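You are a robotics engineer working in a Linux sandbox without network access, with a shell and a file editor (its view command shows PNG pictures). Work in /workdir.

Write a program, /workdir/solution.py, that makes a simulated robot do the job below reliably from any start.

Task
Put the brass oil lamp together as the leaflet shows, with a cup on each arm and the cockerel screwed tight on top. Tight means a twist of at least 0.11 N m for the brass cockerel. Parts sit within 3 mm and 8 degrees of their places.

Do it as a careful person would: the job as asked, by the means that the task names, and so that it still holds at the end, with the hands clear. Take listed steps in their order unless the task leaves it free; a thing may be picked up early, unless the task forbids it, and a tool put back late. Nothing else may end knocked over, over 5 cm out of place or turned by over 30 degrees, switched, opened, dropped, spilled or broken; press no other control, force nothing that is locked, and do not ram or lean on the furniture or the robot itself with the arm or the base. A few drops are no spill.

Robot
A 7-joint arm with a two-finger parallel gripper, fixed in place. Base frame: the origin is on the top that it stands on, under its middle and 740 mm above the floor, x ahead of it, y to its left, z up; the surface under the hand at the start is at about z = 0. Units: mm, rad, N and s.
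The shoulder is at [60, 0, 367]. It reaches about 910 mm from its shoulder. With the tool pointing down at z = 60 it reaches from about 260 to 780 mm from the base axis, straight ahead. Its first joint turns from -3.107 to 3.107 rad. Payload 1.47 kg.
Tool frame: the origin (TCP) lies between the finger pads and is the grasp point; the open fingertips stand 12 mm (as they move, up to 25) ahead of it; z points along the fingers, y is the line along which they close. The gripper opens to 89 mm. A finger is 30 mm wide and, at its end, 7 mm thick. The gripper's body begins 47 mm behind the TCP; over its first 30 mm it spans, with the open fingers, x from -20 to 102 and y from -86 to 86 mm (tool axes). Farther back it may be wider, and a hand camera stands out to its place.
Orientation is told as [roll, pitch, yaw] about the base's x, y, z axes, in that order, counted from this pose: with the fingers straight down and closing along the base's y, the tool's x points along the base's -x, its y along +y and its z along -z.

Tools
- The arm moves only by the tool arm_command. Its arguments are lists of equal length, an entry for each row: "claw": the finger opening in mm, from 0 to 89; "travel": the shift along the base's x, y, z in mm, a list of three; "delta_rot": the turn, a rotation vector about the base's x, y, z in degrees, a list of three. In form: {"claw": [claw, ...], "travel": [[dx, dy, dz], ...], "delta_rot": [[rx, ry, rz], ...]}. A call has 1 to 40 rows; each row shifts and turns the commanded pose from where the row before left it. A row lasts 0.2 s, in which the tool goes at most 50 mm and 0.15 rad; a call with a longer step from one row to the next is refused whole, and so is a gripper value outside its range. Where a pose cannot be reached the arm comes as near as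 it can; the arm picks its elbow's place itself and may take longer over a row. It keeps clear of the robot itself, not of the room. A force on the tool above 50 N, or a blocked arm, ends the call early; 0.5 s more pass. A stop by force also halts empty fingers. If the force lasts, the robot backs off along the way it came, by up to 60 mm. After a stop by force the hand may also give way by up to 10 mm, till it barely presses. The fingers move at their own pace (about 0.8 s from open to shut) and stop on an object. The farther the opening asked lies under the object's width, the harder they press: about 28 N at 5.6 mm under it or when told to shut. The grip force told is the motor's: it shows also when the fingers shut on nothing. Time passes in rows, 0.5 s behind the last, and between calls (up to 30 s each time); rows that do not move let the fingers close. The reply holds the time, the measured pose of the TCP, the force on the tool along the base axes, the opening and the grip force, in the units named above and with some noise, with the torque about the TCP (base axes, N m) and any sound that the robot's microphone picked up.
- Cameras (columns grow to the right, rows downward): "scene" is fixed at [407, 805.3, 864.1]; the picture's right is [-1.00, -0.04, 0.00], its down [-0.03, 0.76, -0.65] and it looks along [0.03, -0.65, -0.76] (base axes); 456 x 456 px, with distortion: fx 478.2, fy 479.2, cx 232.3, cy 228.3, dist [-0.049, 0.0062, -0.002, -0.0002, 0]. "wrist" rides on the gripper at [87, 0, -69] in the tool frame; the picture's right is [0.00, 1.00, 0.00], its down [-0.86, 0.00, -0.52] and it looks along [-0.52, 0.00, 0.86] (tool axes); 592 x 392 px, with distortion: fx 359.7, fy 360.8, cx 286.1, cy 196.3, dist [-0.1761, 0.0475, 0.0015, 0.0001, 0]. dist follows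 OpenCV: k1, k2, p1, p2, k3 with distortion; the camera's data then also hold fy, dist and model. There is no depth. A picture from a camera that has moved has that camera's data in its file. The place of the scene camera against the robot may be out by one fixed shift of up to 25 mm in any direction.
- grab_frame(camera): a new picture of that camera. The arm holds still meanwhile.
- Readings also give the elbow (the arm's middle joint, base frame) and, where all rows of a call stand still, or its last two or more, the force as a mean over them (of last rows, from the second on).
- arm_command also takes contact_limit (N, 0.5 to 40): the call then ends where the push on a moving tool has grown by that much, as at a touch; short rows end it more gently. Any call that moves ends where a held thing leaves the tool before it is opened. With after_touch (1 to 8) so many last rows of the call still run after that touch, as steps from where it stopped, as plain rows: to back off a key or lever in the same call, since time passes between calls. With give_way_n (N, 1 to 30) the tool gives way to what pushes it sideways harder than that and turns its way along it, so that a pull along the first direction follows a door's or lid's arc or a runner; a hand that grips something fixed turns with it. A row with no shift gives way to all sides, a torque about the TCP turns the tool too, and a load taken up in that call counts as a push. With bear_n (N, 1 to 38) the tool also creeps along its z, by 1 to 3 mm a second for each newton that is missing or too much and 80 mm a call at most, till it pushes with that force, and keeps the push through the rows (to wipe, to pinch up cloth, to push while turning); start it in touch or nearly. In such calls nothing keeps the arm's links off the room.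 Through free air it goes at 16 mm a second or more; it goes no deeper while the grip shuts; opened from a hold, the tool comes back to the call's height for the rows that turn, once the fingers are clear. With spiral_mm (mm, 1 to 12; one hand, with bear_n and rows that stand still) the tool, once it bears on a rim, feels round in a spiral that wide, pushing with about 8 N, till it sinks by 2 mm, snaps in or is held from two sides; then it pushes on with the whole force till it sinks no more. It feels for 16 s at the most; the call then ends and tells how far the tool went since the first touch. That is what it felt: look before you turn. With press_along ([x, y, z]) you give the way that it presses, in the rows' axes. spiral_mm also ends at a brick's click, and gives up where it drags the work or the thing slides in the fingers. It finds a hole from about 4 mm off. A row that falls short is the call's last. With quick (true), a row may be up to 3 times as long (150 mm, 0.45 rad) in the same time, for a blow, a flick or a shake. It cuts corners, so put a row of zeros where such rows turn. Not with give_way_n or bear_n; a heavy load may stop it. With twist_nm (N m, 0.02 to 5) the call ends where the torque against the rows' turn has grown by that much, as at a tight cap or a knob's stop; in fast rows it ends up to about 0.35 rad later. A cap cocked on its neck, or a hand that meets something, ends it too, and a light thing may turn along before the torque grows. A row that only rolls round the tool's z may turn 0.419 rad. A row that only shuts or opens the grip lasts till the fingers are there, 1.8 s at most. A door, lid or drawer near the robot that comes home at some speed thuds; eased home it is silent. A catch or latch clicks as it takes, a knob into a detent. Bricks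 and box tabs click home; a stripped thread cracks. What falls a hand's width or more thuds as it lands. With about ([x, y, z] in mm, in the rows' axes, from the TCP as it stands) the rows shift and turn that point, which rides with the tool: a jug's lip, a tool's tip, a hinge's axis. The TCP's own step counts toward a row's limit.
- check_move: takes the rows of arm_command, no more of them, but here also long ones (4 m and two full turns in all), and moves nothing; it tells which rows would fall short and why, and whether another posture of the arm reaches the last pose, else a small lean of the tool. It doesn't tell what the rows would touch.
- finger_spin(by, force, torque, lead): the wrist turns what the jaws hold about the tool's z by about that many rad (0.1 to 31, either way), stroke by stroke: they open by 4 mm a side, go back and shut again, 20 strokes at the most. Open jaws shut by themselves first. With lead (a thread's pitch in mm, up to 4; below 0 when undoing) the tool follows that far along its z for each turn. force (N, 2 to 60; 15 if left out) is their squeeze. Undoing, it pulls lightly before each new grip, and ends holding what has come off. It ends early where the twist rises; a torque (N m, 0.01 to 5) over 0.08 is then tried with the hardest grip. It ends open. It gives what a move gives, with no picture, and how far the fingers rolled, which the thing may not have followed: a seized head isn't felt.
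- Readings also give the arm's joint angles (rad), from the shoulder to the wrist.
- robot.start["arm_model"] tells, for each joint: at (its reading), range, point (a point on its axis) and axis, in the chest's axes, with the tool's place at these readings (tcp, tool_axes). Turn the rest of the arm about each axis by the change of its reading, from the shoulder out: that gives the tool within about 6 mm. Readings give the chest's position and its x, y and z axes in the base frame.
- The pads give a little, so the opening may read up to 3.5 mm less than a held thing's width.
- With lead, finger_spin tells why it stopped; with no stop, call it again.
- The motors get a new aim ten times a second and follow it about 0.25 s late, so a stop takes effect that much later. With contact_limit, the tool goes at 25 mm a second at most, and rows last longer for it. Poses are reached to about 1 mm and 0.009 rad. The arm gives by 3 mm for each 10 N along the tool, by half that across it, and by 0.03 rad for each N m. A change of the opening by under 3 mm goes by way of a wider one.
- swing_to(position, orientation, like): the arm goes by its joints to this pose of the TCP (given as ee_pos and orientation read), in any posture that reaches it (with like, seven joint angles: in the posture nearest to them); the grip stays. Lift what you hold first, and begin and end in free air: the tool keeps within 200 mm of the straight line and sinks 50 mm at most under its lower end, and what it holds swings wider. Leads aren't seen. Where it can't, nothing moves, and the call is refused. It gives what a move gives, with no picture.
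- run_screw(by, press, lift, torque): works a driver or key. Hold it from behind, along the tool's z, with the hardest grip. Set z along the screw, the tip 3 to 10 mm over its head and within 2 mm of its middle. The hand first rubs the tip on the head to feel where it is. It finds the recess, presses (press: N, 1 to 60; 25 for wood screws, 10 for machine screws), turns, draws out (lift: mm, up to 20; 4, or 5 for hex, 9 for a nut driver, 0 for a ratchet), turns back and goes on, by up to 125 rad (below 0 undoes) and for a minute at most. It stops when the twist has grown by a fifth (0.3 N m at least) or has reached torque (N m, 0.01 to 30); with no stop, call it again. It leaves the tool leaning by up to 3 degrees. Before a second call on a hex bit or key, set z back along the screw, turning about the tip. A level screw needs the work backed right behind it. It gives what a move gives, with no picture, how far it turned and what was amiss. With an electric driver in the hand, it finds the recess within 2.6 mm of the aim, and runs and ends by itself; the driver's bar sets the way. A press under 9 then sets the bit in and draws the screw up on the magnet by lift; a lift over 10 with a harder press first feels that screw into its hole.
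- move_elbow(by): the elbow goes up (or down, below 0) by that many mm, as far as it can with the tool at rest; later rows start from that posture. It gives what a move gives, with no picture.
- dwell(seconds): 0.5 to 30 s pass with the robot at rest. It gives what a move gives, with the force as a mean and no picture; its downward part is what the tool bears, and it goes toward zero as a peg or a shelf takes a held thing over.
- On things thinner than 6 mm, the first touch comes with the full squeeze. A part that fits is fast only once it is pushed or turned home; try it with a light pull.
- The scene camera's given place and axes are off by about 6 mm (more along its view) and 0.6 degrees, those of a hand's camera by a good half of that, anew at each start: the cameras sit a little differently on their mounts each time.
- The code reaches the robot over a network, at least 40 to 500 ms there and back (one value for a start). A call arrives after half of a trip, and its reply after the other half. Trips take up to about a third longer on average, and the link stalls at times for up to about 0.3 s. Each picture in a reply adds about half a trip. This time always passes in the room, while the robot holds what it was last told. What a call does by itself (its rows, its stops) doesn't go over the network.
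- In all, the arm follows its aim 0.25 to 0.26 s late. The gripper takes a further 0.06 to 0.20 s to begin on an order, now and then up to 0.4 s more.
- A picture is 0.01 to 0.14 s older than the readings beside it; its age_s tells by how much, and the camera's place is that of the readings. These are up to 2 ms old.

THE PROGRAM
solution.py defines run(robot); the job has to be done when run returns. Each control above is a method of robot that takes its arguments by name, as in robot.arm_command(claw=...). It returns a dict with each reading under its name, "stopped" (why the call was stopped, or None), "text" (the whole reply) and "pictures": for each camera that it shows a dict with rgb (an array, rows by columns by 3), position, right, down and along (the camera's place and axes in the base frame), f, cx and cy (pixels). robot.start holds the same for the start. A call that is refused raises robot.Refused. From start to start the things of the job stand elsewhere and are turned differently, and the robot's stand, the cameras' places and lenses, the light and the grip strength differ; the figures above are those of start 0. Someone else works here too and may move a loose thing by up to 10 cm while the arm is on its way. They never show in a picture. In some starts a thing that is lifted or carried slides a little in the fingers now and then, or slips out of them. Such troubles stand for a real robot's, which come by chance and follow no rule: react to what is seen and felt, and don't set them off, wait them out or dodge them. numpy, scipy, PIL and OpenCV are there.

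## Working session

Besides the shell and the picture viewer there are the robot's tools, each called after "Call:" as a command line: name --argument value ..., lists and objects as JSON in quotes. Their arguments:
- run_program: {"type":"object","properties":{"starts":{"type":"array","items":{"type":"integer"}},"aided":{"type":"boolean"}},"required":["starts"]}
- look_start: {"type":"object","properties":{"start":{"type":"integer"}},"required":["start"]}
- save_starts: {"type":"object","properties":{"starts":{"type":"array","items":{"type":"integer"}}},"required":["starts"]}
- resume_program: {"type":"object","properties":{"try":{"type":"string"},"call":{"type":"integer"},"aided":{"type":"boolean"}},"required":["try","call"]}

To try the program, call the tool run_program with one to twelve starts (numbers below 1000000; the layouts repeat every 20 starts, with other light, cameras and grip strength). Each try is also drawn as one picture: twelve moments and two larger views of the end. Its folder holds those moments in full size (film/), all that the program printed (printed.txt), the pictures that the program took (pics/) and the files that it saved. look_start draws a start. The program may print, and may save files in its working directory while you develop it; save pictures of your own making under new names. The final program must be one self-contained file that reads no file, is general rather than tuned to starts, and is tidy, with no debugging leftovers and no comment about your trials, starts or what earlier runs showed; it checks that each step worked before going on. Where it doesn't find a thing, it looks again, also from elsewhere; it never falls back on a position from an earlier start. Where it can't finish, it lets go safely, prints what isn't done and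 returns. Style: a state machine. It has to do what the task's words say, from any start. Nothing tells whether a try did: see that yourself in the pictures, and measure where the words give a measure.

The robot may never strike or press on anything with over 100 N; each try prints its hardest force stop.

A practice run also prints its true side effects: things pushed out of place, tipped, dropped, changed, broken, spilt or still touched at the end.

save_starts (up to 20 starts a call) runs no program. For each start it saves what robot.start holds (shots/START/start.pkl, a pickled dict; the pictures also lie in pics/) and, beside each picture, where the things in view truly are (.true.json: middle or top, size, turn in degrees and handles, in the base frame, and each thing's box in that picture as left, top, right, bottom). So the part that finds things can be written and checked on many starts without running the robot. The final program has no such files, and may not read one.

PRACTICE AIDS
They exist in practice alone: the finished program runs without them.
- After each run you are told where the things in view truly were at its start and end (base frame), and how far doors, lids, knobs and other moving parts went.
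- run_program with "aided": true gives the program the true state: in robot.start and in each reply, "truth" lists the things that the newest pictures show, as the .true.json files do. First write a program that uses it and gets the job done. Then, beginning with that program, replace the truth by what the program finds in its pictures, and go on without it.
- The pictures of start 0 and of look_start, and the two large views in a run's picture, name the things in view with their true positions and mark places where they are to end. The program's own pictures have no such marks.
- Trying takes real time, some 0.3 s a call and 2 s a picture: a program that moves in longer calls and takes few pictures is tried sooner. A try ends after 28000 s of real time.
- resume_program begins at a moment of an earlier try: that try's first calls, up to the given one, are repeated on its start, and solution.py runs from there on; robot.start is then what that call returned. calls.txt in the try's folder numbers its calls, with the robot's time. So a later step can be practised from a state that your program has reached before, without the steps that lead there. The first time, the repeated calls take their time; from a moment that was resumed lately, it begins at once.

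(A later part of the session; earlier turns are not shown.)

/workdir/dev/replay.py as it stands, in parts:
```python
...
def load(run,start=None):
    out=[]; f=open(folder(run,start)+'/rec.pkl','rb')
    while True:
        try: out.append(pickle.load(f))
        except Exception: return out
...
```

```bash
cd /workdir && cat dev/recorder.py dev/topple.py dev/rv.py dev/ed.py dev/replay.py dev/resume.py dev/pics.py; ls runs | tail -30
```

```text
class _Rec:
    def __init__(self, robot):
        import pickle
        self._r, self.start, self.Refused = robot, robot.start, robot.Refused
        self._f, self._p, self.n = open("rec.pkl", "wb"), pickle, 0
        pickle.dump(("start", {}, dict(robot.start)), self._f)

    def __getattr__(self, name):
        def call(**k):
            self.n += 1
            try:
                out = getattr(self._r, name)(**k)
            except self.Refused as e:
                self._p.dump((name, k, str(e)), self._f); self._f.flush()
                raise
            self._p.dump((name, k, dict(out)), self._f); self._f.flush()
            return out
        return call


def dbg(*a):
    print(f"[{_robot.n}]", *a, file=_log, flush=True)


def checkpoint(job, state):
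    import pickle
    keep = dict(state=state.name, n=_robot.n, things=[(t.kind, t.T, t.where) for t in job.things],
                part=None if job.part not in job.things else job.things.index(job.part),
                error=job.eye.error, calibrated=job.eye.calibrated, leaflet=job.room.leaflet, fixed=job.room.fixed, fence=job.room.fence,
                claw=job.arm.claw, grip=job.arm.load[1] if job.arm.load else None,
                start={k: v for k, v in _robot.start.items()} if not _robot.n else None,
                extra={k: v for k, v in vars(job).items() if k in ("seat", "homes", "centre", "lost_at", "tight", "early", "setbacks", "misses")},
                hold=job.hold and vars(job.hold), haven=job.arm.haven, clutter=job.room.clutter, foot=job.foot and job.foot.T, likeness=job.likeness and vars(job.likeness))
    pickle.dump(keep, _marks); _marks.flush()


RESUME = None


def run(robot):
    global _robot, _log, _marks
    np.set_printoptions(precision=2, suppress=True, linewidth=200)
    _log, _marks = open("log.txt", "w"), open("marks.pkl", "wb")
    _robot = _Rec(robot)
    if RESUME is None:
        return Job(_robot).run()
    import pickle, base64
    first, k = pickle.loads(base64.b64decode(RESUME))
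    now = dict(robot.start)
    first["pictures"]["wrist"]["rgb"] = np.zeros((392, 592, 3), np.uint8)
    _robot.start = first
    job = Job(_robot)
    job.arm.reading = now
    if "ee_pos" not in now:
        job.arm.call("dwell", seconds=0.5)
    for kind, T, where in k["things"]:
        job.things.append(Thing(kind, T, where))
        if kind == "foot":
            job.foot = job.things[-1]
    job.part = None if k["part"] is None else job.things[k["part"]]
    job.eye.error, job.eye.calibrated = k["error"], k["calibrated"]
    job.room.leaflet, job.room.fixed, job.room.fence = k["leaflet"], k["fixed"], k["fence"]
    job.arm.claw = k["claw"]
    job.arm.load = None if k["grip"] is None else (job.part, k["grip"])
    vars(job).update(k["extra"])
    job.room.clutter, job.arm.haven = k["clutter"], k.get("haven")
    if isinstance(k["hold"], dict):
        job.hold = Hold.__new__(Hold)
        vars(job.hold).update(k["hold"])
    if job.foot is None and k["foot"] is not None:
        job.foot = Thing("foot", k["foot"])
    if k["likeness"]:
        job.likeness = Likeness.__new__(Likeness)
        vars(job.likeness).update(k["likeness"])
    exec(k.get("tweak", ""), globals(), locals())
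    job.run(State[k["state"]])


_carry, _toppled = Job.carry, Counter()


def _practice_drop(self):
    """Practice only: lays a part down askew, so that picking up fallen parts can be tried."""
    part, arm = self.part, self.arm
    if _toppled[part.kind] >= {"column": 1, "bead": 1, "cockerel": 1, "cup": 2}.get(part.kind, 0) or not part.upright or self.hold.tilt < -46 or getattr(self, "_was_lying", False):
        return _carry(self)
    _toppled[part.kind] += 1
    poses = [tool_pose(spot + 58 * UP, h, deg(-62 if self.hold.tilt > -10 else 35)) for spot in self.spots(part)[:2] for h in ALL_ROUND]
    arm.travel((None, poses[k], q) for _, k, q in arm.postures([(T, T) for T in poses], np.zeros(len(poses)), self.hold.opening, load=arm.load))
    arm.load = None
    arm.grip(89)
    dbg("PRACTICE DROP", arm.T[:3, 3])
    self.setbacks = 0
    return State.DROPPED


_pick = Job.pick


def _noting_pick(self):
    self._was_lying = not self.part.upright
    return _pick(self)


Job.carry, Job.pick = _practice_drop, _noting_pick
# helpers for offline work on recorded tries
import pickle,cv2,numpy as np,sol
from sol import *
from replay import load,folder
np.set_printoptions(precision=2,suppress=True,linewidth=170)
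sol.dbg=print; sol.checkpoint=lambda *a:None
def marks(run,st):
    f=open(folder(run,st)+'/marks.pkl','rb'); M=[]
    while True:
        try: M.append(pickle.load(f))
        except EOFError: return M
def views(run,st,want=None):
    """call number -> View (with .rgb), corrected with the try's last mount error"""
    L=load(run,st); R=type('R',(),{'start':L[0][2]}); A=Arm(R); eye=Eye(); V={}
    try: eye.error=marks(run,st)[-1]['error']; eye.calibrated=True
    except FileNotFoundError: pass
    for i,(n,k,r) in enumerate(L):
        if n=='grab_frame':
            if want is None or i in want:
                R.grab_frame=lambda camera:r; V[i]=eye.correct(A.picture())
        elif isinstance(r,dict) and 'ee_pos' in r: A.reading=r
    return V,eye
def things_at(run,st,n):
    m=[m for m in marks(run,st) if m['n']<=n][-1]
    return [Thing(t[0],t[1],t[2]) for t in m['things']],m
def draw(view,things,box=None,size=520,pad=10,pts=None):
    uv=np.vstack([view.project(apply(t.T,outline(view,t)[0])) for t in things]) if pts is None else pts
    lo=np.maximum(uv.min(0)-pad,0).astype(int); hi=np.minimum(uv.max(0)+pad,view.size).astype(int)
    if box: lo,hi=np.array(box[:2]),np.array(box[2:])
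    s=size/max(hi-lo); rgb=view.tone**2
    im=cv2.resize((255*(rgb[lo[1]:hi[1],lo[0]:hi[0],::-1]/255)**.7).astype(np.uint8),None,fx=s,fy=s,interpolation=cv2.INTER_CUBIC)
    for q in (uv-lo+.5)*s-.5: cv2.circle(im,tuple(np.round(q).astype(int).tolist()),1 if s>2.5 else 0,(255,0,0),-1)
    return im[::-1,::-1]
def sheet(ims,nc,name='v.png'):
    rows=[]
    w=max(i.shape[1] for i in ims)
    for j in range(0,len(ims),nc):
        r=ims[j:j+nc]; h=max(i.shape[0] for i in r); r=[cv2.copyMakeBorder(i,0,h-i.shape[0],0,w-i.shape[1],0) for i in r]
        rows.append(np.hstack(r+[np.zeros_like(r[0])]*(nc-len(r))))
    cv2.imwrite('/workdir/dev/'+name,np.vstack(rows))
def job_at(run,st,n,robot=None):
    """a Job in the state of the last mark up to call n"""
    L=load(run,st); th,m=things_at(run,st,n)
    j=Job(robot or type('R',(),{'start':L[0][2]})); j.things[:]=th; j.foot=[t for t in th if t.kind=='foot'][0]
    j.part=None if m['part'] is None else th[m['part']]; j.eye.error=m['error']; j.eye.calibrated=True
    j.room.leaflet,j.room.fixed,j.room.fence=m['leaflet'],m['fixed'],m['fence']; vars(j).update(m['extra']); j.arm.claw=m['claw']
    j.arm.load=None if m['grip'] is None else (j.part,m['grip'])
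    j.arm.reading=[r for _,_,r in L[:n+1] if isinstance(r,dict) and 'ee_pos' in r][-1]
    return j
def sub(path,old,new):
    path={'A':'/workdir/src/a_shapes.py','B':'/workdir/src/b_vision.py','C':'/workdir/src/c_arm.py','D':'/workdir/src/d_job.py'}.get(path,path)
    s=open(path).read()
    assert s.count(old)==1,(path,old,s.count(old))
    open(path,'w').write(s.replace(old,new))
import pickle,glob
def folder(run,start=None):
    return glob.glob(f'/workdir/runs/{int(run):03d}_*'+('' if start is None else f'start{start}'))[0]
def load(run,start=None):
    out=[]; f=open(folder(run,start)+'/rec.pkl','rb')
    while True:
        try: out.append(pickle.load(f))
        except Exception: return out
class End(BaseException): pass
class Replay:
    class Refused(Exception): pass
    def __init__(s,run,start=None): s.L=load(run,start); s.start=s.L[0][2]; s.i=0
    def __getattr__(s,name):
        def call(**k):
            s.i+=1
            if s.i>=len(s.L) or s.L[s.i][0]!=name: raise End(f'{s.i} {name}')
            if isinstance(s.L[s.i][2],str): raise s.Refused(s.L[s.i][2])
            return s.L[s.i][2]
        return call
# resume.py run start n: builds solution.py so that it takes up the state machine at the mark made after call n
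import sys,pickle,base64,subprocess
from replay import folder
d=folder(sys.argv[1],sys.argv[2]); f=open(d+'/marks.pkl','rb'); M=[]
while True:
    try: M.append(pickle.load(f))
    except EOFError: break
if len(sys.argv)<4: print([(m['n'],m['state']) for m in M]); sys.exit()
k=[m for m in M if m['n']==int(sys.argv[3])][int(sys.argv[4]) if len(sys.argv)>4 else 0]
first=pickle.load(open(f'/workdir/dev/first_{sys.argv[2]}.pkl','rb')) if M[0]['start'] is None else M[0]['start']
if 'rgb' in first['pictures']['wrist'] and M[0]['start'] is not None: pass
first=dict(first); first['pictures']={'wrist':{a:b for a,b in first['pictures']['wrist'].items() if a!='rgb'}}; k['start']=None
subprocess.run('/workdir/dev/build.sh')
s=open('/workdir/solution.py').read().replace('RESUME = None','RESUME = '+repr(base64.b64encode(pickle.dumps((first,k)))))
open('/workdir/solution.py','w').write(s); print(k['state'])
# pics.py run start 'indices' columns scale [crop]: montage of a try's pictures (wrist ones turned upright)
import sys,glob,cv2,numpy as np
from replay import folder
d=folder(sys.argv[1],sys.argv[2]); files=sorted(glob.glob(d+'/pics/*.png'))
sel=eval(sys.argv[3]); nc=int(sys.argv[4]); sc=float(sys.argv[5]); crop=eval(sys.argv[6]) if len(sys.argv)>6 else None
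files=[f for f in files if int(f.split('/')[-1].split('_')[0]) in sel]
ims=[]
for f in files:
    im=cv2.imread(f)
    if 'wrist' in f: im=im[::-1,::-1]
    if crop: im=im[crop[1]:crop[3],crop[0]:crop[2]]
    im=cv2.resize((255*(im/255.)**.75).astype(np.uint8),None,fx=sc,fy=sc,interpolation=cv2.INTER_CUBIC if sc>1 else cv2.INTER_AREA)
    cv2.putText(im,f.split('/')[-1][:-4],(5,15),0,0.5,(0,255,255),1); ims.append(im)
h=max(i.shape[0] for i in ims); w=max(i.shape[1] for i in ims)
ims=[cv2.copyMakeBorder(i,0,h-i.shape[0],0,w-i.shape[1],0) for i in ims]
while len(ims)%nc: ims.append(np.zeros_like(ims[0]))
cv2.imwrite('/workdir/dev/v.png',np.vstack([np.hstack(ims[j:j+nc]) for j in range(0,len(ims),nc)]))
002_start0
003_start0
004_start3
005_start0
005_start18
005_start3
006_start3
007_start3
008_start0
008_start3
009_start0
009_start18
009_start3
010_start18
011_start0
012_start18
012_start9
013_start1
013_start10
013_start11
013_start12
013_start2
013_start4
013_start5
013_start6
013_start7
013_start8
014_start13
014_start14
```

```bash
cd /workdir && cut -c1-170 runs/014_start14/log.txt | grep -v '^\[[0-9]*\]   [N ]' | head -150
```

```text
[0] SURVEY  0.0
[13] leaflet [604.23  13.33] 6
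[13]   guess foot [318.37 201.53  -0.  ] 0.0 0.88 [0.89] [1430.]
[13]   guess pan [307.03 201.87  -0.12] 0.0 0.77 [0.97] [1938.]
[13]   guess pan [632.08 238.46   0.03] 0.0 0.87 [0.98] [2153.]
[13]   guess column [489.    76.68  -0.  ] 0.0 0.84 [0.84] [473.]
[13]   guess cup [513.84 299.79   0.  ] 0.0 0.82 [0.86] [418.]
[13]   guess cup [524.67 155.82   0.01] 0.0 0.8 [0.76] [433.]
[13]   guess bead [392.62  15.32   0.01] 0.0 0.77 [0.84] [309.]
[13]   guess cup [671.13 439.84   0.01] 0.0 0.76 [0.75] [262.]
[13]   guess cockerel [ 337.23 -130.97   -0.03] 0.0 0.74 [0.86] [267.]
[13]   guess branch [222.93 -23.65  -0.01] 0.0 0.59 [0.77] [989.]
[13] CHOOSE  21.0
[13] CALIBRATE  21.0
[21] [ 0.26  2.67  0.33 -0.12 -0.02  0.19] foot [318.54 202.07]; pan [635.23 239.07]; column [488.44  76.82]; cup [514.49 300.25]; cup [524.99 155.14]; bead [391.12  14.2
[21]   sees foot [0.02] [461.] [2.02 1.49 0.3 ] 2.4
[21] SEARCH  59.6
[28]   guess foot [319.1  261.51  -0.  ] 0.0 0.89 [0.9] [1018.]
[28] CHOOSE  82.2
[28] CALIBRATE  82.2
[37] [-0.33  3.32  0.27 -0.04  0.06  0.12] pan [635.66 240.19]; column [488.82  76.65]; cup [514.46 300.55]; cup [525.37 155.28]; bead [391.61  14.15]; cup [672.43 444.03
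[37]   sees foot [0.94] [449.] [-0.01  0.42 -0.38] 0.1
[37] CHOOSE  99.4
[37] MEASURE pan 99.4
[41] [0.98] [636.1  238.87   0.16] 0.0
[41] PICK pan 118.7
[43]   sees pan [0.95] [734.] [-0.46  0.23  0.27] 0.6
[43] [635.88 238.98   0.21] (26, 40) heading [-256.   40.] True [0.16 0.93 0.02 1.46 0.84 1.   0.94]
[45] None [0.48 0.04 0.56]
[46]   sees pan [0.62] [842.] [-0.3   0.56  0.04] 0.2
[47] width 26.0 28.4 [-1.3, -0.4, 0.2] [0.01, 0.0, 0.02]
[50] in hand 26.0 [-0.  0.  0.] [-0. -0. -0.] 0.67
[50] CARRY pan 131.1
[52] over [319.01 261.39  40.  ] 26.0 -180.0 [0.55 0.23 0.   1.99 0.34 1.55 0.43]
[53] in hand 26.0 [-0.  0.  0.] [-0. -0. -0.] 0.53
[53]   sees foot [0.68] [153.] [ 5.29 -0.37 -1.16] 5.3
[53] PUT_DOWN pan 135.8
[56] in hand 26.0 [-0.  0.  0.] [-0. -0. -0.] 0.68
[61] CHOOSE pan 150.7
[61] SEARCH pan 150.7
[68]   guess foot [319.06 261.31  -0.16] 0.0 0.89 [0.93] [1014.]
[68] CHOOSE pan 163.4
[68] MEASURE pan 163.4
[72] [0.97] [636.68 239.98   0.06] 0.0
[72] PICK pan 174.9
[74]   sees pan [0.99] [729.] [-0.15 -1.41 -0.21] 0.7
[74] [636.55 239.57   0.02] (26, 40) heading [-74.  40.] True [ 0.64  1.07 -0.04  1.18 -0.66  1.24 -0.9 ]
[76] None [-0.6   1.12  0.66]
[77]   sees pan [0.85] [877.] [ 0.19 -1.01 -0.48] 0.3
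[78] width 26.1 27.5 [-0.7, -0.2, 0.3] [-0.02, 0.02, -0.01]
[81] in hand 4.4 [  6.09 -22.23  -5.69] [3.9 1.  0. ] 0.21
[81] CARRY pan 187.1
[82] SLIPPED [635.5 247.   84.1] stopped: the held thing left the tool; the commanded pose is
[82] DROPPED pan 190.2
[82] SEARCH pan 190.2
[90]   guess pan [639.71 240.29   0.13] 0.0 0.91 [0.97] [2036.]
[90]   guess cup [514.09 300.04  -0.01] 0.0 0.84 [0.87] [349.]
[90]   guess cup [492.46 305.86   8.62] 47.0 0.77 [0.72] [327.]
[90]   guess cup [512.66 299.56  52.87] 176.0 0.74 [0.56] [359.]
[90]   guess cup [525.27 155.01   0.31] 0.0 0.78 [0.74] [277.]
[90]   guess cup [514.71 134.52  13.71] 59.0 0.78 [0.67] [267.]
[90]   guess cup [525.26 159.55  51.08] 171.0 0.73 [0.54] [284.]
[90] CHOOSE pan 203.0
[90] MEASURE pan 203.0
[94] [0.97] [638.9  240.18   0.04] 0.0
[94] PICK pan 215.6
[96]   sees pan [1.] [730.] [ 0.43 -1.08 -0.04] 0.6
[96] [639.01 239.84   0.1 ] (26, 40) heading [-74.  40.] True [ 0.65  1.08 -0.04  1.17 -0.65  1.24 -0.9 ]
[98] None [ 0.29 -0.24  0.96]
[99]   sees pan [0.81] [898.] [ 0.19 -0.87 -0.28] 0.1
[100] width 25.8 28.1 [-1.4, -0.2, 0.4] [-0.02, 0.0, -0.02]
[103] in hand 25.8 [-0.  0.  0.] [-0. -0.  0.] 0.69
[103] CARRY pan 228.1
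[105] over [319.06 261.31  40.  ] 25.8 -120.0 [ 0.81  0.32  0.07  1.84 -0.13  1.67 -0.13]
[106] in hand 25.8 [-0.  0.  0.] [-0. -0.  0.] 0.55
[106]   sees foot [0.82] [136.] [ 1.06  1.92 -0.04] 2.0
[106] LOWER pan 233.0
[114]   stopped in row 6:  [-0.16  0.13  0.39] [-0.3, -0.1, -3.3]
[114] RELEASE pan 250.8
[117] VERIFY pan 258.2
[121] lamp [0.74] [319.73 261.82  -0.15] [ 0.67  0.52 -0.  ]
[121] pan [0.99] [-0.04 -0.02 39.61] [-0.06 -0.15 -1.07]
[121] CHOOSE pan 262.5
[121] MEASURE column 262.5
[125] [0.9] [487.92  76.72   0.08] 0.1
[125] PICK column 272.0
[127]   sees column [0.95] [329.] [ 0.03 -0.55 -0.38] 0.1
[127] [487.98  76.72  -0.03] (28, 40) heading [-93.  40.] True [ 0.45  0.51  0.01  2.05 -0.68  1.1  -0.56]
[129] None [ 0.18  0.   -0.77]
[130]   sees column [0.89] [378.] [-0.2  -0.71 -0.18] 0.2
[131] width 27.3 27.7 [-1.3, -0.3, 0.9] [0.03, 0.04, -0.01]
[134] in hand 27.3 [ 0. -0.  0.] [ 0. -0. -0.] 0.57
[134] CARRY column 284.5
[138] PRACTICE DROP [486.9  57.8  59.3]
[138] DROPPED column 294.6
[139] SEARCH column 295.5
[146]   guess cup [524.99 155.4    0.06] 0.0 0.84 [0.8] [313.]
[146]   guess cup [530.63 180.17   9.58] 53.0 0.73 [0.6] [338.]
[146]   guess bead [391.18  14.32   0.1 ] 0.0 0.83 [0.83] [325.]
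[146]   guess column [502.47  26.46  19.44] 95.0 0.8 [0.72] [425.]
[146]   guess column [502.45  26.43  19.28] 95.0 0.8 [0.72] [426.]
[146] CHOOSE column 307.5
[146] MEASURE column 307.5
[152] [0.89] [502.19  26.04  18.55] 94.9
[152] PICK column 326.0
[154]   sees column [0.9] [397.] [-0.09 -0.31 -2.16] 1.7
[154] [502.14  25.96  18.53] (38, -55) heading [-63.  40.] True [ 0.33  0.45  0.03  2.34 -1.28  0.74 -0.52]
[156] None [ 0.32 -0.24  0.22]
[157]   sees column [0.66] [343.] [ 0.19 -0.19 -2.01] 1.9
[158] width 36.2 28.0 [1.0, 0.0, -1.1] [-0.03, 0.03, 0.01]
[161] in hand 36.2 [ 0.  0. -0.] [-0.  0.  0.] 0.52
[161] CARRY column 340.2
[163] over [319.39 261.56  62.  ] 36.2 -30.0 [-0.2   0.27  0.56  2.13  0.58  1.47 -2.48]
[164] in hand 36.2 [-0.   -0.08  0.42] [-0.  0.  0.] 0.49
[164]   sees foot [1.] [10.] [-0.21  0.05 -0.01] 0.2
[164] PUT_DOWN column 347.0
[167] in hand 36.2 [-0.   -0.25  0.04] [-0.  0.  0.] 0.41
[172] CHOOSE column 362.9
[172] SEARCH column 362.9
[208]   guess foot [-486.88  -36.11   -0.01] 0.0 0.77 [0.09] [232.]
[208]   guess foot [-476.85  -25.32    0.02] 0.0 0.77 [0.19] [253.]
[208]   guess foot [  41.95 -314.1    -0.42] 0.0 0.73 [0.09] [1514.]
[208]   guess foot [-523.56   -1.98    0.02] 0.0 0.73 [0.06] [231.]
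[208]   guess foot [-445.15    2.83   -0.02] 0.0 0.51 [0.06] [479.]
[208] SURVEY column 428.4
[222] leaflet [604.23  13.33] 6
[222]   guess column [489.43  59.72  -0.02] 0.0 0.84 [0.85] [412.]
[222]   guess column [489.41  59.55  -0.04] 0.0 0.83 [0.88] [416.]
[222]   guess column [488.55  60.86  63.48] 176.0 0.8 [0.47] [430.]
[222]   guess column [488.65  60.94  63.63] 176.0 0.79 [0.5] [430.]
[222]   guess cup [514.16 300.31   0.  ] 0.0 0.81 [0.86] [417.]
[222]   guess cup [516.97 308.66  49.51] 171.0 0.73 [0.59] [450.]
[222]   guess cup [530.91 302.78   7.5 ] 34.0 0.71 [0.77] [470.]
[222]   guess cup [525.14 155.09   0.03] 0.0 0.79 [0.76] [429.]
[222]   guess cup [527.65 147.65  47.79] 171.0 0.71 [0.57] [504.]
[222]   guess cup [533.24 137.37   6.5 ] 38.0 0.69 [0.75] [501.]
[222]   guess bead [391.31  13.89  -0.04] 0.0 0.77 [0.84] [305.]
[222]   guess bead [383.62  -1.21  11.99] 75.0 0.72 [0.62] [319.]
[222]   guess cup [672.58 443.56   0.09] 0.0 0.74 [0.65] [262.]
[222]   guess cup [681.18 465.8   12.7 ] 56.0 0.72 [0.64] [260.]
[222]   guess cup [680.61 448.32  39.63] 174.0 0.7 [0.42] [267.]
[222]   guess cockerel [ 339.08 -123.99   -0.18] 0.0 0.73 [0.8] [264.]
[222]   guess cockerel [ 339.06 -123.96   -0.19] 0.0 0.72 [0.81] [263.]
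[222]   guess cockerel [ 343.96 -114.28   10.67] 91.0 0.64 [0.46] [283.]
[222]   guess cockerel [ 344.21 -113.93   10.91] 90.0 0.63 [0.46] [283.]
[222]   guess cockerel [ 344.12 -114.1    10.9 ] 90.0 0.63 [0.46] [283.]
[222]   guess branch [ -59.18 -303.6     0.01] 0.0 0.56 [0.17] [142.]
[222]   guess branch [223.05 -22.62  -0.06] 0.0 0.59 [0.77] [991.]
[222]   guess branch [223.05 -22.63  -0.06] 0.0 0.59 [0.77] [990.]
[222]   guess branch [223.06 -22.62  -0.05] 0.0 0.58 [0.77] [992.]
```

```bash
cd /workdir && cut -c1-170 runs/014_start13/log.txt | tail -70; tail -20 runs/014_start13/printed.txt; ls runs/014_start13
```

```text
[47]   None [ 0.02 -0.43  4.42] [-0.2, 3.3, -1.8]
[48]   stopped in row 5:  [-0.58 -0.63  0.92] [-0.5, 3.1, -2.9]
[48] RELEASE pan 127.2
[51] VERIFY pan 134.3
[55] lamp [0.69] [515.41  57.21  -0.18] [ 0.3  -1.15 -0.  ]
[55] pan [0.98] [ 0.12 -1.14 39.57] [-0.5  -0.08  0.06]
[55] CHOOSE pan 138.5
[55] MEASURE column 138.5
[59] [0.93] [303.23 143.56   0.47] 0.0
[59] PICK column 148.8
[61]   sees column [0.89] [287.] [ 0.91 -0.93 -0.41] 0.6
[61] [303.5  143.57   0.18] (28, 40) heading [-66.  40.] True [ 0.79  0.14  0.16  2.62 -0.78  0.94 -0.4 ]
[63] None [ 0.14 -0.02 -0.57]
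[64]   sees column [0.88] [321.] [ 0.35 -0.72  0.19] 0.4
[65] width 26.2 27.6 [-0.6, -0.8, 0.1] [0.03, 0.0, 0.01]
[68] in hand 26.2 [0. 0. 0.] [0. 0. 0.] 0.65
[68] CARRY column 161.2
[72] PRACTICE DROP [625.8 249.7  60.7]
[72] DROPPED column 172.0
[73] SEARCH column 172.8
[80]   guess column [654.72 236.    19.37] 95.0 0.79 [0.8] [445.]
[80]   guess column [654.75 236.01  19.42] 95.0 0.79 [0.8] [444.]
[80] CHOOSE column 184.9
[80] MEASURE column 184.9
[86] [0.89] [654.71 236.49  19.02] 94.9
[86] PICK column 199.7
[88]   sees column [0.9] [397.] [ 0.8  -0.37 -1.92] 1.1
[88] [654.85 236.39  18.89] (38, -55) heading [-17.  40.] True [ 0.54  0.73 -0.07  1.86 -1.5   0.44 -0.98]
[90] None [-0.44  0.31 -1.45]
[91]   sees column [0.96] [342.] [ 1.4  -0.09 -2.36] 2.1
[92] width 36.3 27.9 [0.5, 0.0, 0.4] [-0.02, -0.01, -0.02]
[95] in hand 36.3 [ 0. -0.  0.] [-0. -0.  0.] 0.66
[95] CARRY column 213.5
[97] over [515.26  57.78  62.  ] 36.3 -240.0 [ 0.68  0.12 -0.14  2.31 -1.12  1.12  2.33]
[98] in hand 36.3 [0.   0.09 0.01] [ 0.3 -0.  -0. ] 0.58
[98]   sees foot [0.] [0.] [0. 0. 0.] 0.0
[98] PUT_DOWN column 221.1
[101] in hand 36.3 [0.   0.16 0.41] [ 0.3 -0.  -0. ] 0.59
[106] CHOOSE column 235.2
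[106] SEARCH column 235.2
[113]   guess cup [444.51 188.97  -0.06] 0.0 0.82 [0.8] [233.]
[113]   guess cup [440.07 192.11  44.74] 177.0 0.72 [0.48] [260.]
[113]   guess cup [423.66 192.85   7.74] 45.0 0.7 [0.49] [261.]
[113]   guess bead [361.43 105.52  -0.05] 0.0 0.81 [0.79] [253.]
[136] SURVEY column 293.1
[149] leaflet [609.38 -24.2 ] 6
[149]   guess bead [360.77 105.13   0.01] 0.0 0.83 [0.85] [330.]
[149]   guess bead [374.55 117.93  14.16] 80.0 0.73 [0.44] [272.]
[149]   guess column [477.74 286.12  -0.03] 0.0 0.82 [0.87] [574.]
[149]   guess column [478.45 285.06  61.04] 179.0 0.81 [0.65] [580.]
[149]   guess cup [478.21 291.58  38.  ] 177.0 0.74 [0.35] [410.]
[149]   guess cup [477.3  288.78  -0.24] 0.0 0.73 [0.46] [395.]
[149]   guess cup [491.84 305.48   6.32] 61.0 0.7 [0.46] [394.]
[149]   guess cup [444.17 188.7    0.1 ] 0.0 0.81 [0.88] [424.]
[149]   guess cup [435.83 188.8   51.01] 167.0 0.74 [0.65] [496.]
[149]   guess cup [734.46 436.98  -0.03] 0.0 0.8 [0.8] [206.]
[149]   guess cup [744.1  464.39  11.29] 63.0 0.77 [0.76] [224.]
[149]   guess cup [740.   443.46  37.25] 165.0 0.72 [0.49] [213.]
[149]   guess cockerel [ 420.16 -111.19   -0.05] 0.0 0.78 [0.81] [332.]
[149]   guess cockerel [ 420.16 -111.22   -0.04] 0.0 0.78 [0.82] [332.]
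[149]   guess cup [506.91 384.99   0.02] 0.0 0.78 [0.66] [326.]
[149]   guess cup [518.85 407.42   9.85] 53.0 0.74 [0.75] [315.]
[149]   guess cup [509.95 391.35  42.75] 174.0 0.72 [0.58] [327.]
[149]   guess branch [ -57.08 -305.08    0.  ] 0.0 0.53 [0.24] [143.]
[149]   guess branch [273.73 -19.92   0.02] 0.0 0.61 [0.78] [1131.]
[149]   guess branch [273.73 -19.92   0.02] 0.0 0.61 [0.79] [1130.]
[149]   guess foot [  36.22 -341.64    0.  ] 0.0 0.55 [0.08] [186.]
[149] CHOOSE column 312.2
[149] SEARCH column 312.2
[172] GIVE_UP column 387.9
Looking for the column.
Looking for the foot.
Not found: foot.
Not found: foot.
Not on the lamp: column, branch, bead, cockerel, cup, cup, cup.
The cockerel is not screwed tight.
calls.txt
film
film.png
log.txt
marks.pkl
pics
printed.txt
rec.pkl
solution.py
```

```bash
cd /workdir/dev && export OMP_NUM_THREADS=1 OPENBLAS_NUM_THREADS=1 && python3 - <<'E'
from replay import load
L=load(14,14)
for i in (79,80,81,82,83):
    n,k,r=L[i]
    print(i,n, r if isinstance(r,str) else (r.get('stopped'), r.get('width'), r.get('ee_pos'), r.get('text','')[-300:]))
E
grep -h -A0 "SLIPPED" ../runs/013_*/log.txt | cut -c1-150; cat ../runs/014_start14/calls.txt | head -5
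```

```text
79 grab_frame (None, None, None, 'taken')
80 arm_command (None, 4.4, [636.2, 245.7, 84.1], " [0.03, 0.0, -0.01]\nwidth: 4.4\ngrip_force: 1.9\njoint angles: [0.642, 1.093, -0.04, 1.147, -0.641, 1.265, -0.874]\nelbow: [287.4, 169.8, 449.4]\njoints allow a turn about the tool's z of: [4.363, -2.269]\nchest position: [-0.1, -0.1, 366.9]\nchest axes: [[1.0, 0.0, 0.0], [0.0, 1.0, 0.0], [0.0, 0.0, 1.0]]")
81 grab_frame (None, None, None, 'taken')
82 swing_to ('the held thing left the tool; the commanded pose is now the measured one', 0.0, [635.5, 247.0, 84.1], 'h: 0.0\ngrip_force: 22.7\njoint angles: [0.644, 1.094, -0.04, 1.143, -0.641, 1.267, -0.874]\nelbow: [287.4, 169.8, 449.4]\nchest position: [-0.1, -0.1, 366.9]\nchest axes: [[1.0, 0.0, 0.0], [0.0, 1.0, 0.0], [0.0, 0.0, 1.0]]\nstopped: the held thing left the tool; the commanded pose is now the measured one')
83 arm_command (None, 0.0, [633.7, 245.3, 123.5], "[-0.02, 0.0, 0.03]\nwidth: 0.0\ngrip_force: 22.3\njoint angles: [0.646, 1.005, -0.037, 1.19, -0.637, 1.304, -0.899]\nelbow: [279.5, 163.7, 478.0]\njoints allow a turn about the tool's z of: [4.538, -2.269]\nchest position: [-0.1, -0.1, 366.9]\nchest axes: [[1.0, 0.0, 0.0], [0.0, 1.0, 0.0], [0.0, 0.0, 1.0]]")
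[256] SLIPPED [796.5 292.4  90.6] ['chest axes: [[1.0, 0.0, 0.0], [0.0, 1.0, 0.0], [0.0, 0.0, 1.0]]', 'stopped in row 5: the held thing left the tool;
--
[185] SLIPPED [ 300.2 -131.4  259.5] ['chest axes: [[1.0, 0.0, 0.0], [0.0, 1.0, 0.0], [0.0, 0.0, 1.0]]', 'heard: thud']
--
[41] SLIPPED [589.9 119.3  80.5] ['chest position: [0.0, -0.1, 366.8]', 'chest axes: [[1.0, 0.0, 0.0], [0.0, 1.0, 0.0], [0.0, 0.0, 1.0]]']
--
[295] SLIPPED [747.8 349.6  91.2] ['chest axes: [[1.0, 0.0, 0.0], [0.0, 1.0, 0.0], [0.0, 0.0, 1.0]]', 'stopped in row 5: the held thing left the tool;
--
[163] SLIPPED [322.5  23.8  93. ] ['chest axes: [[1.0, 0.0, 0.0], [0.0, 1.0, 0.0], [0.0, 0.0, 1.0]]', 'stopped in row 6: the held thing left the tool;
1 1.6 s arm_command
2 8.5 s swing_to
3 8.7 s grab_frame
4 11.0 s swing_to
5 11.2 s grab_frame
```

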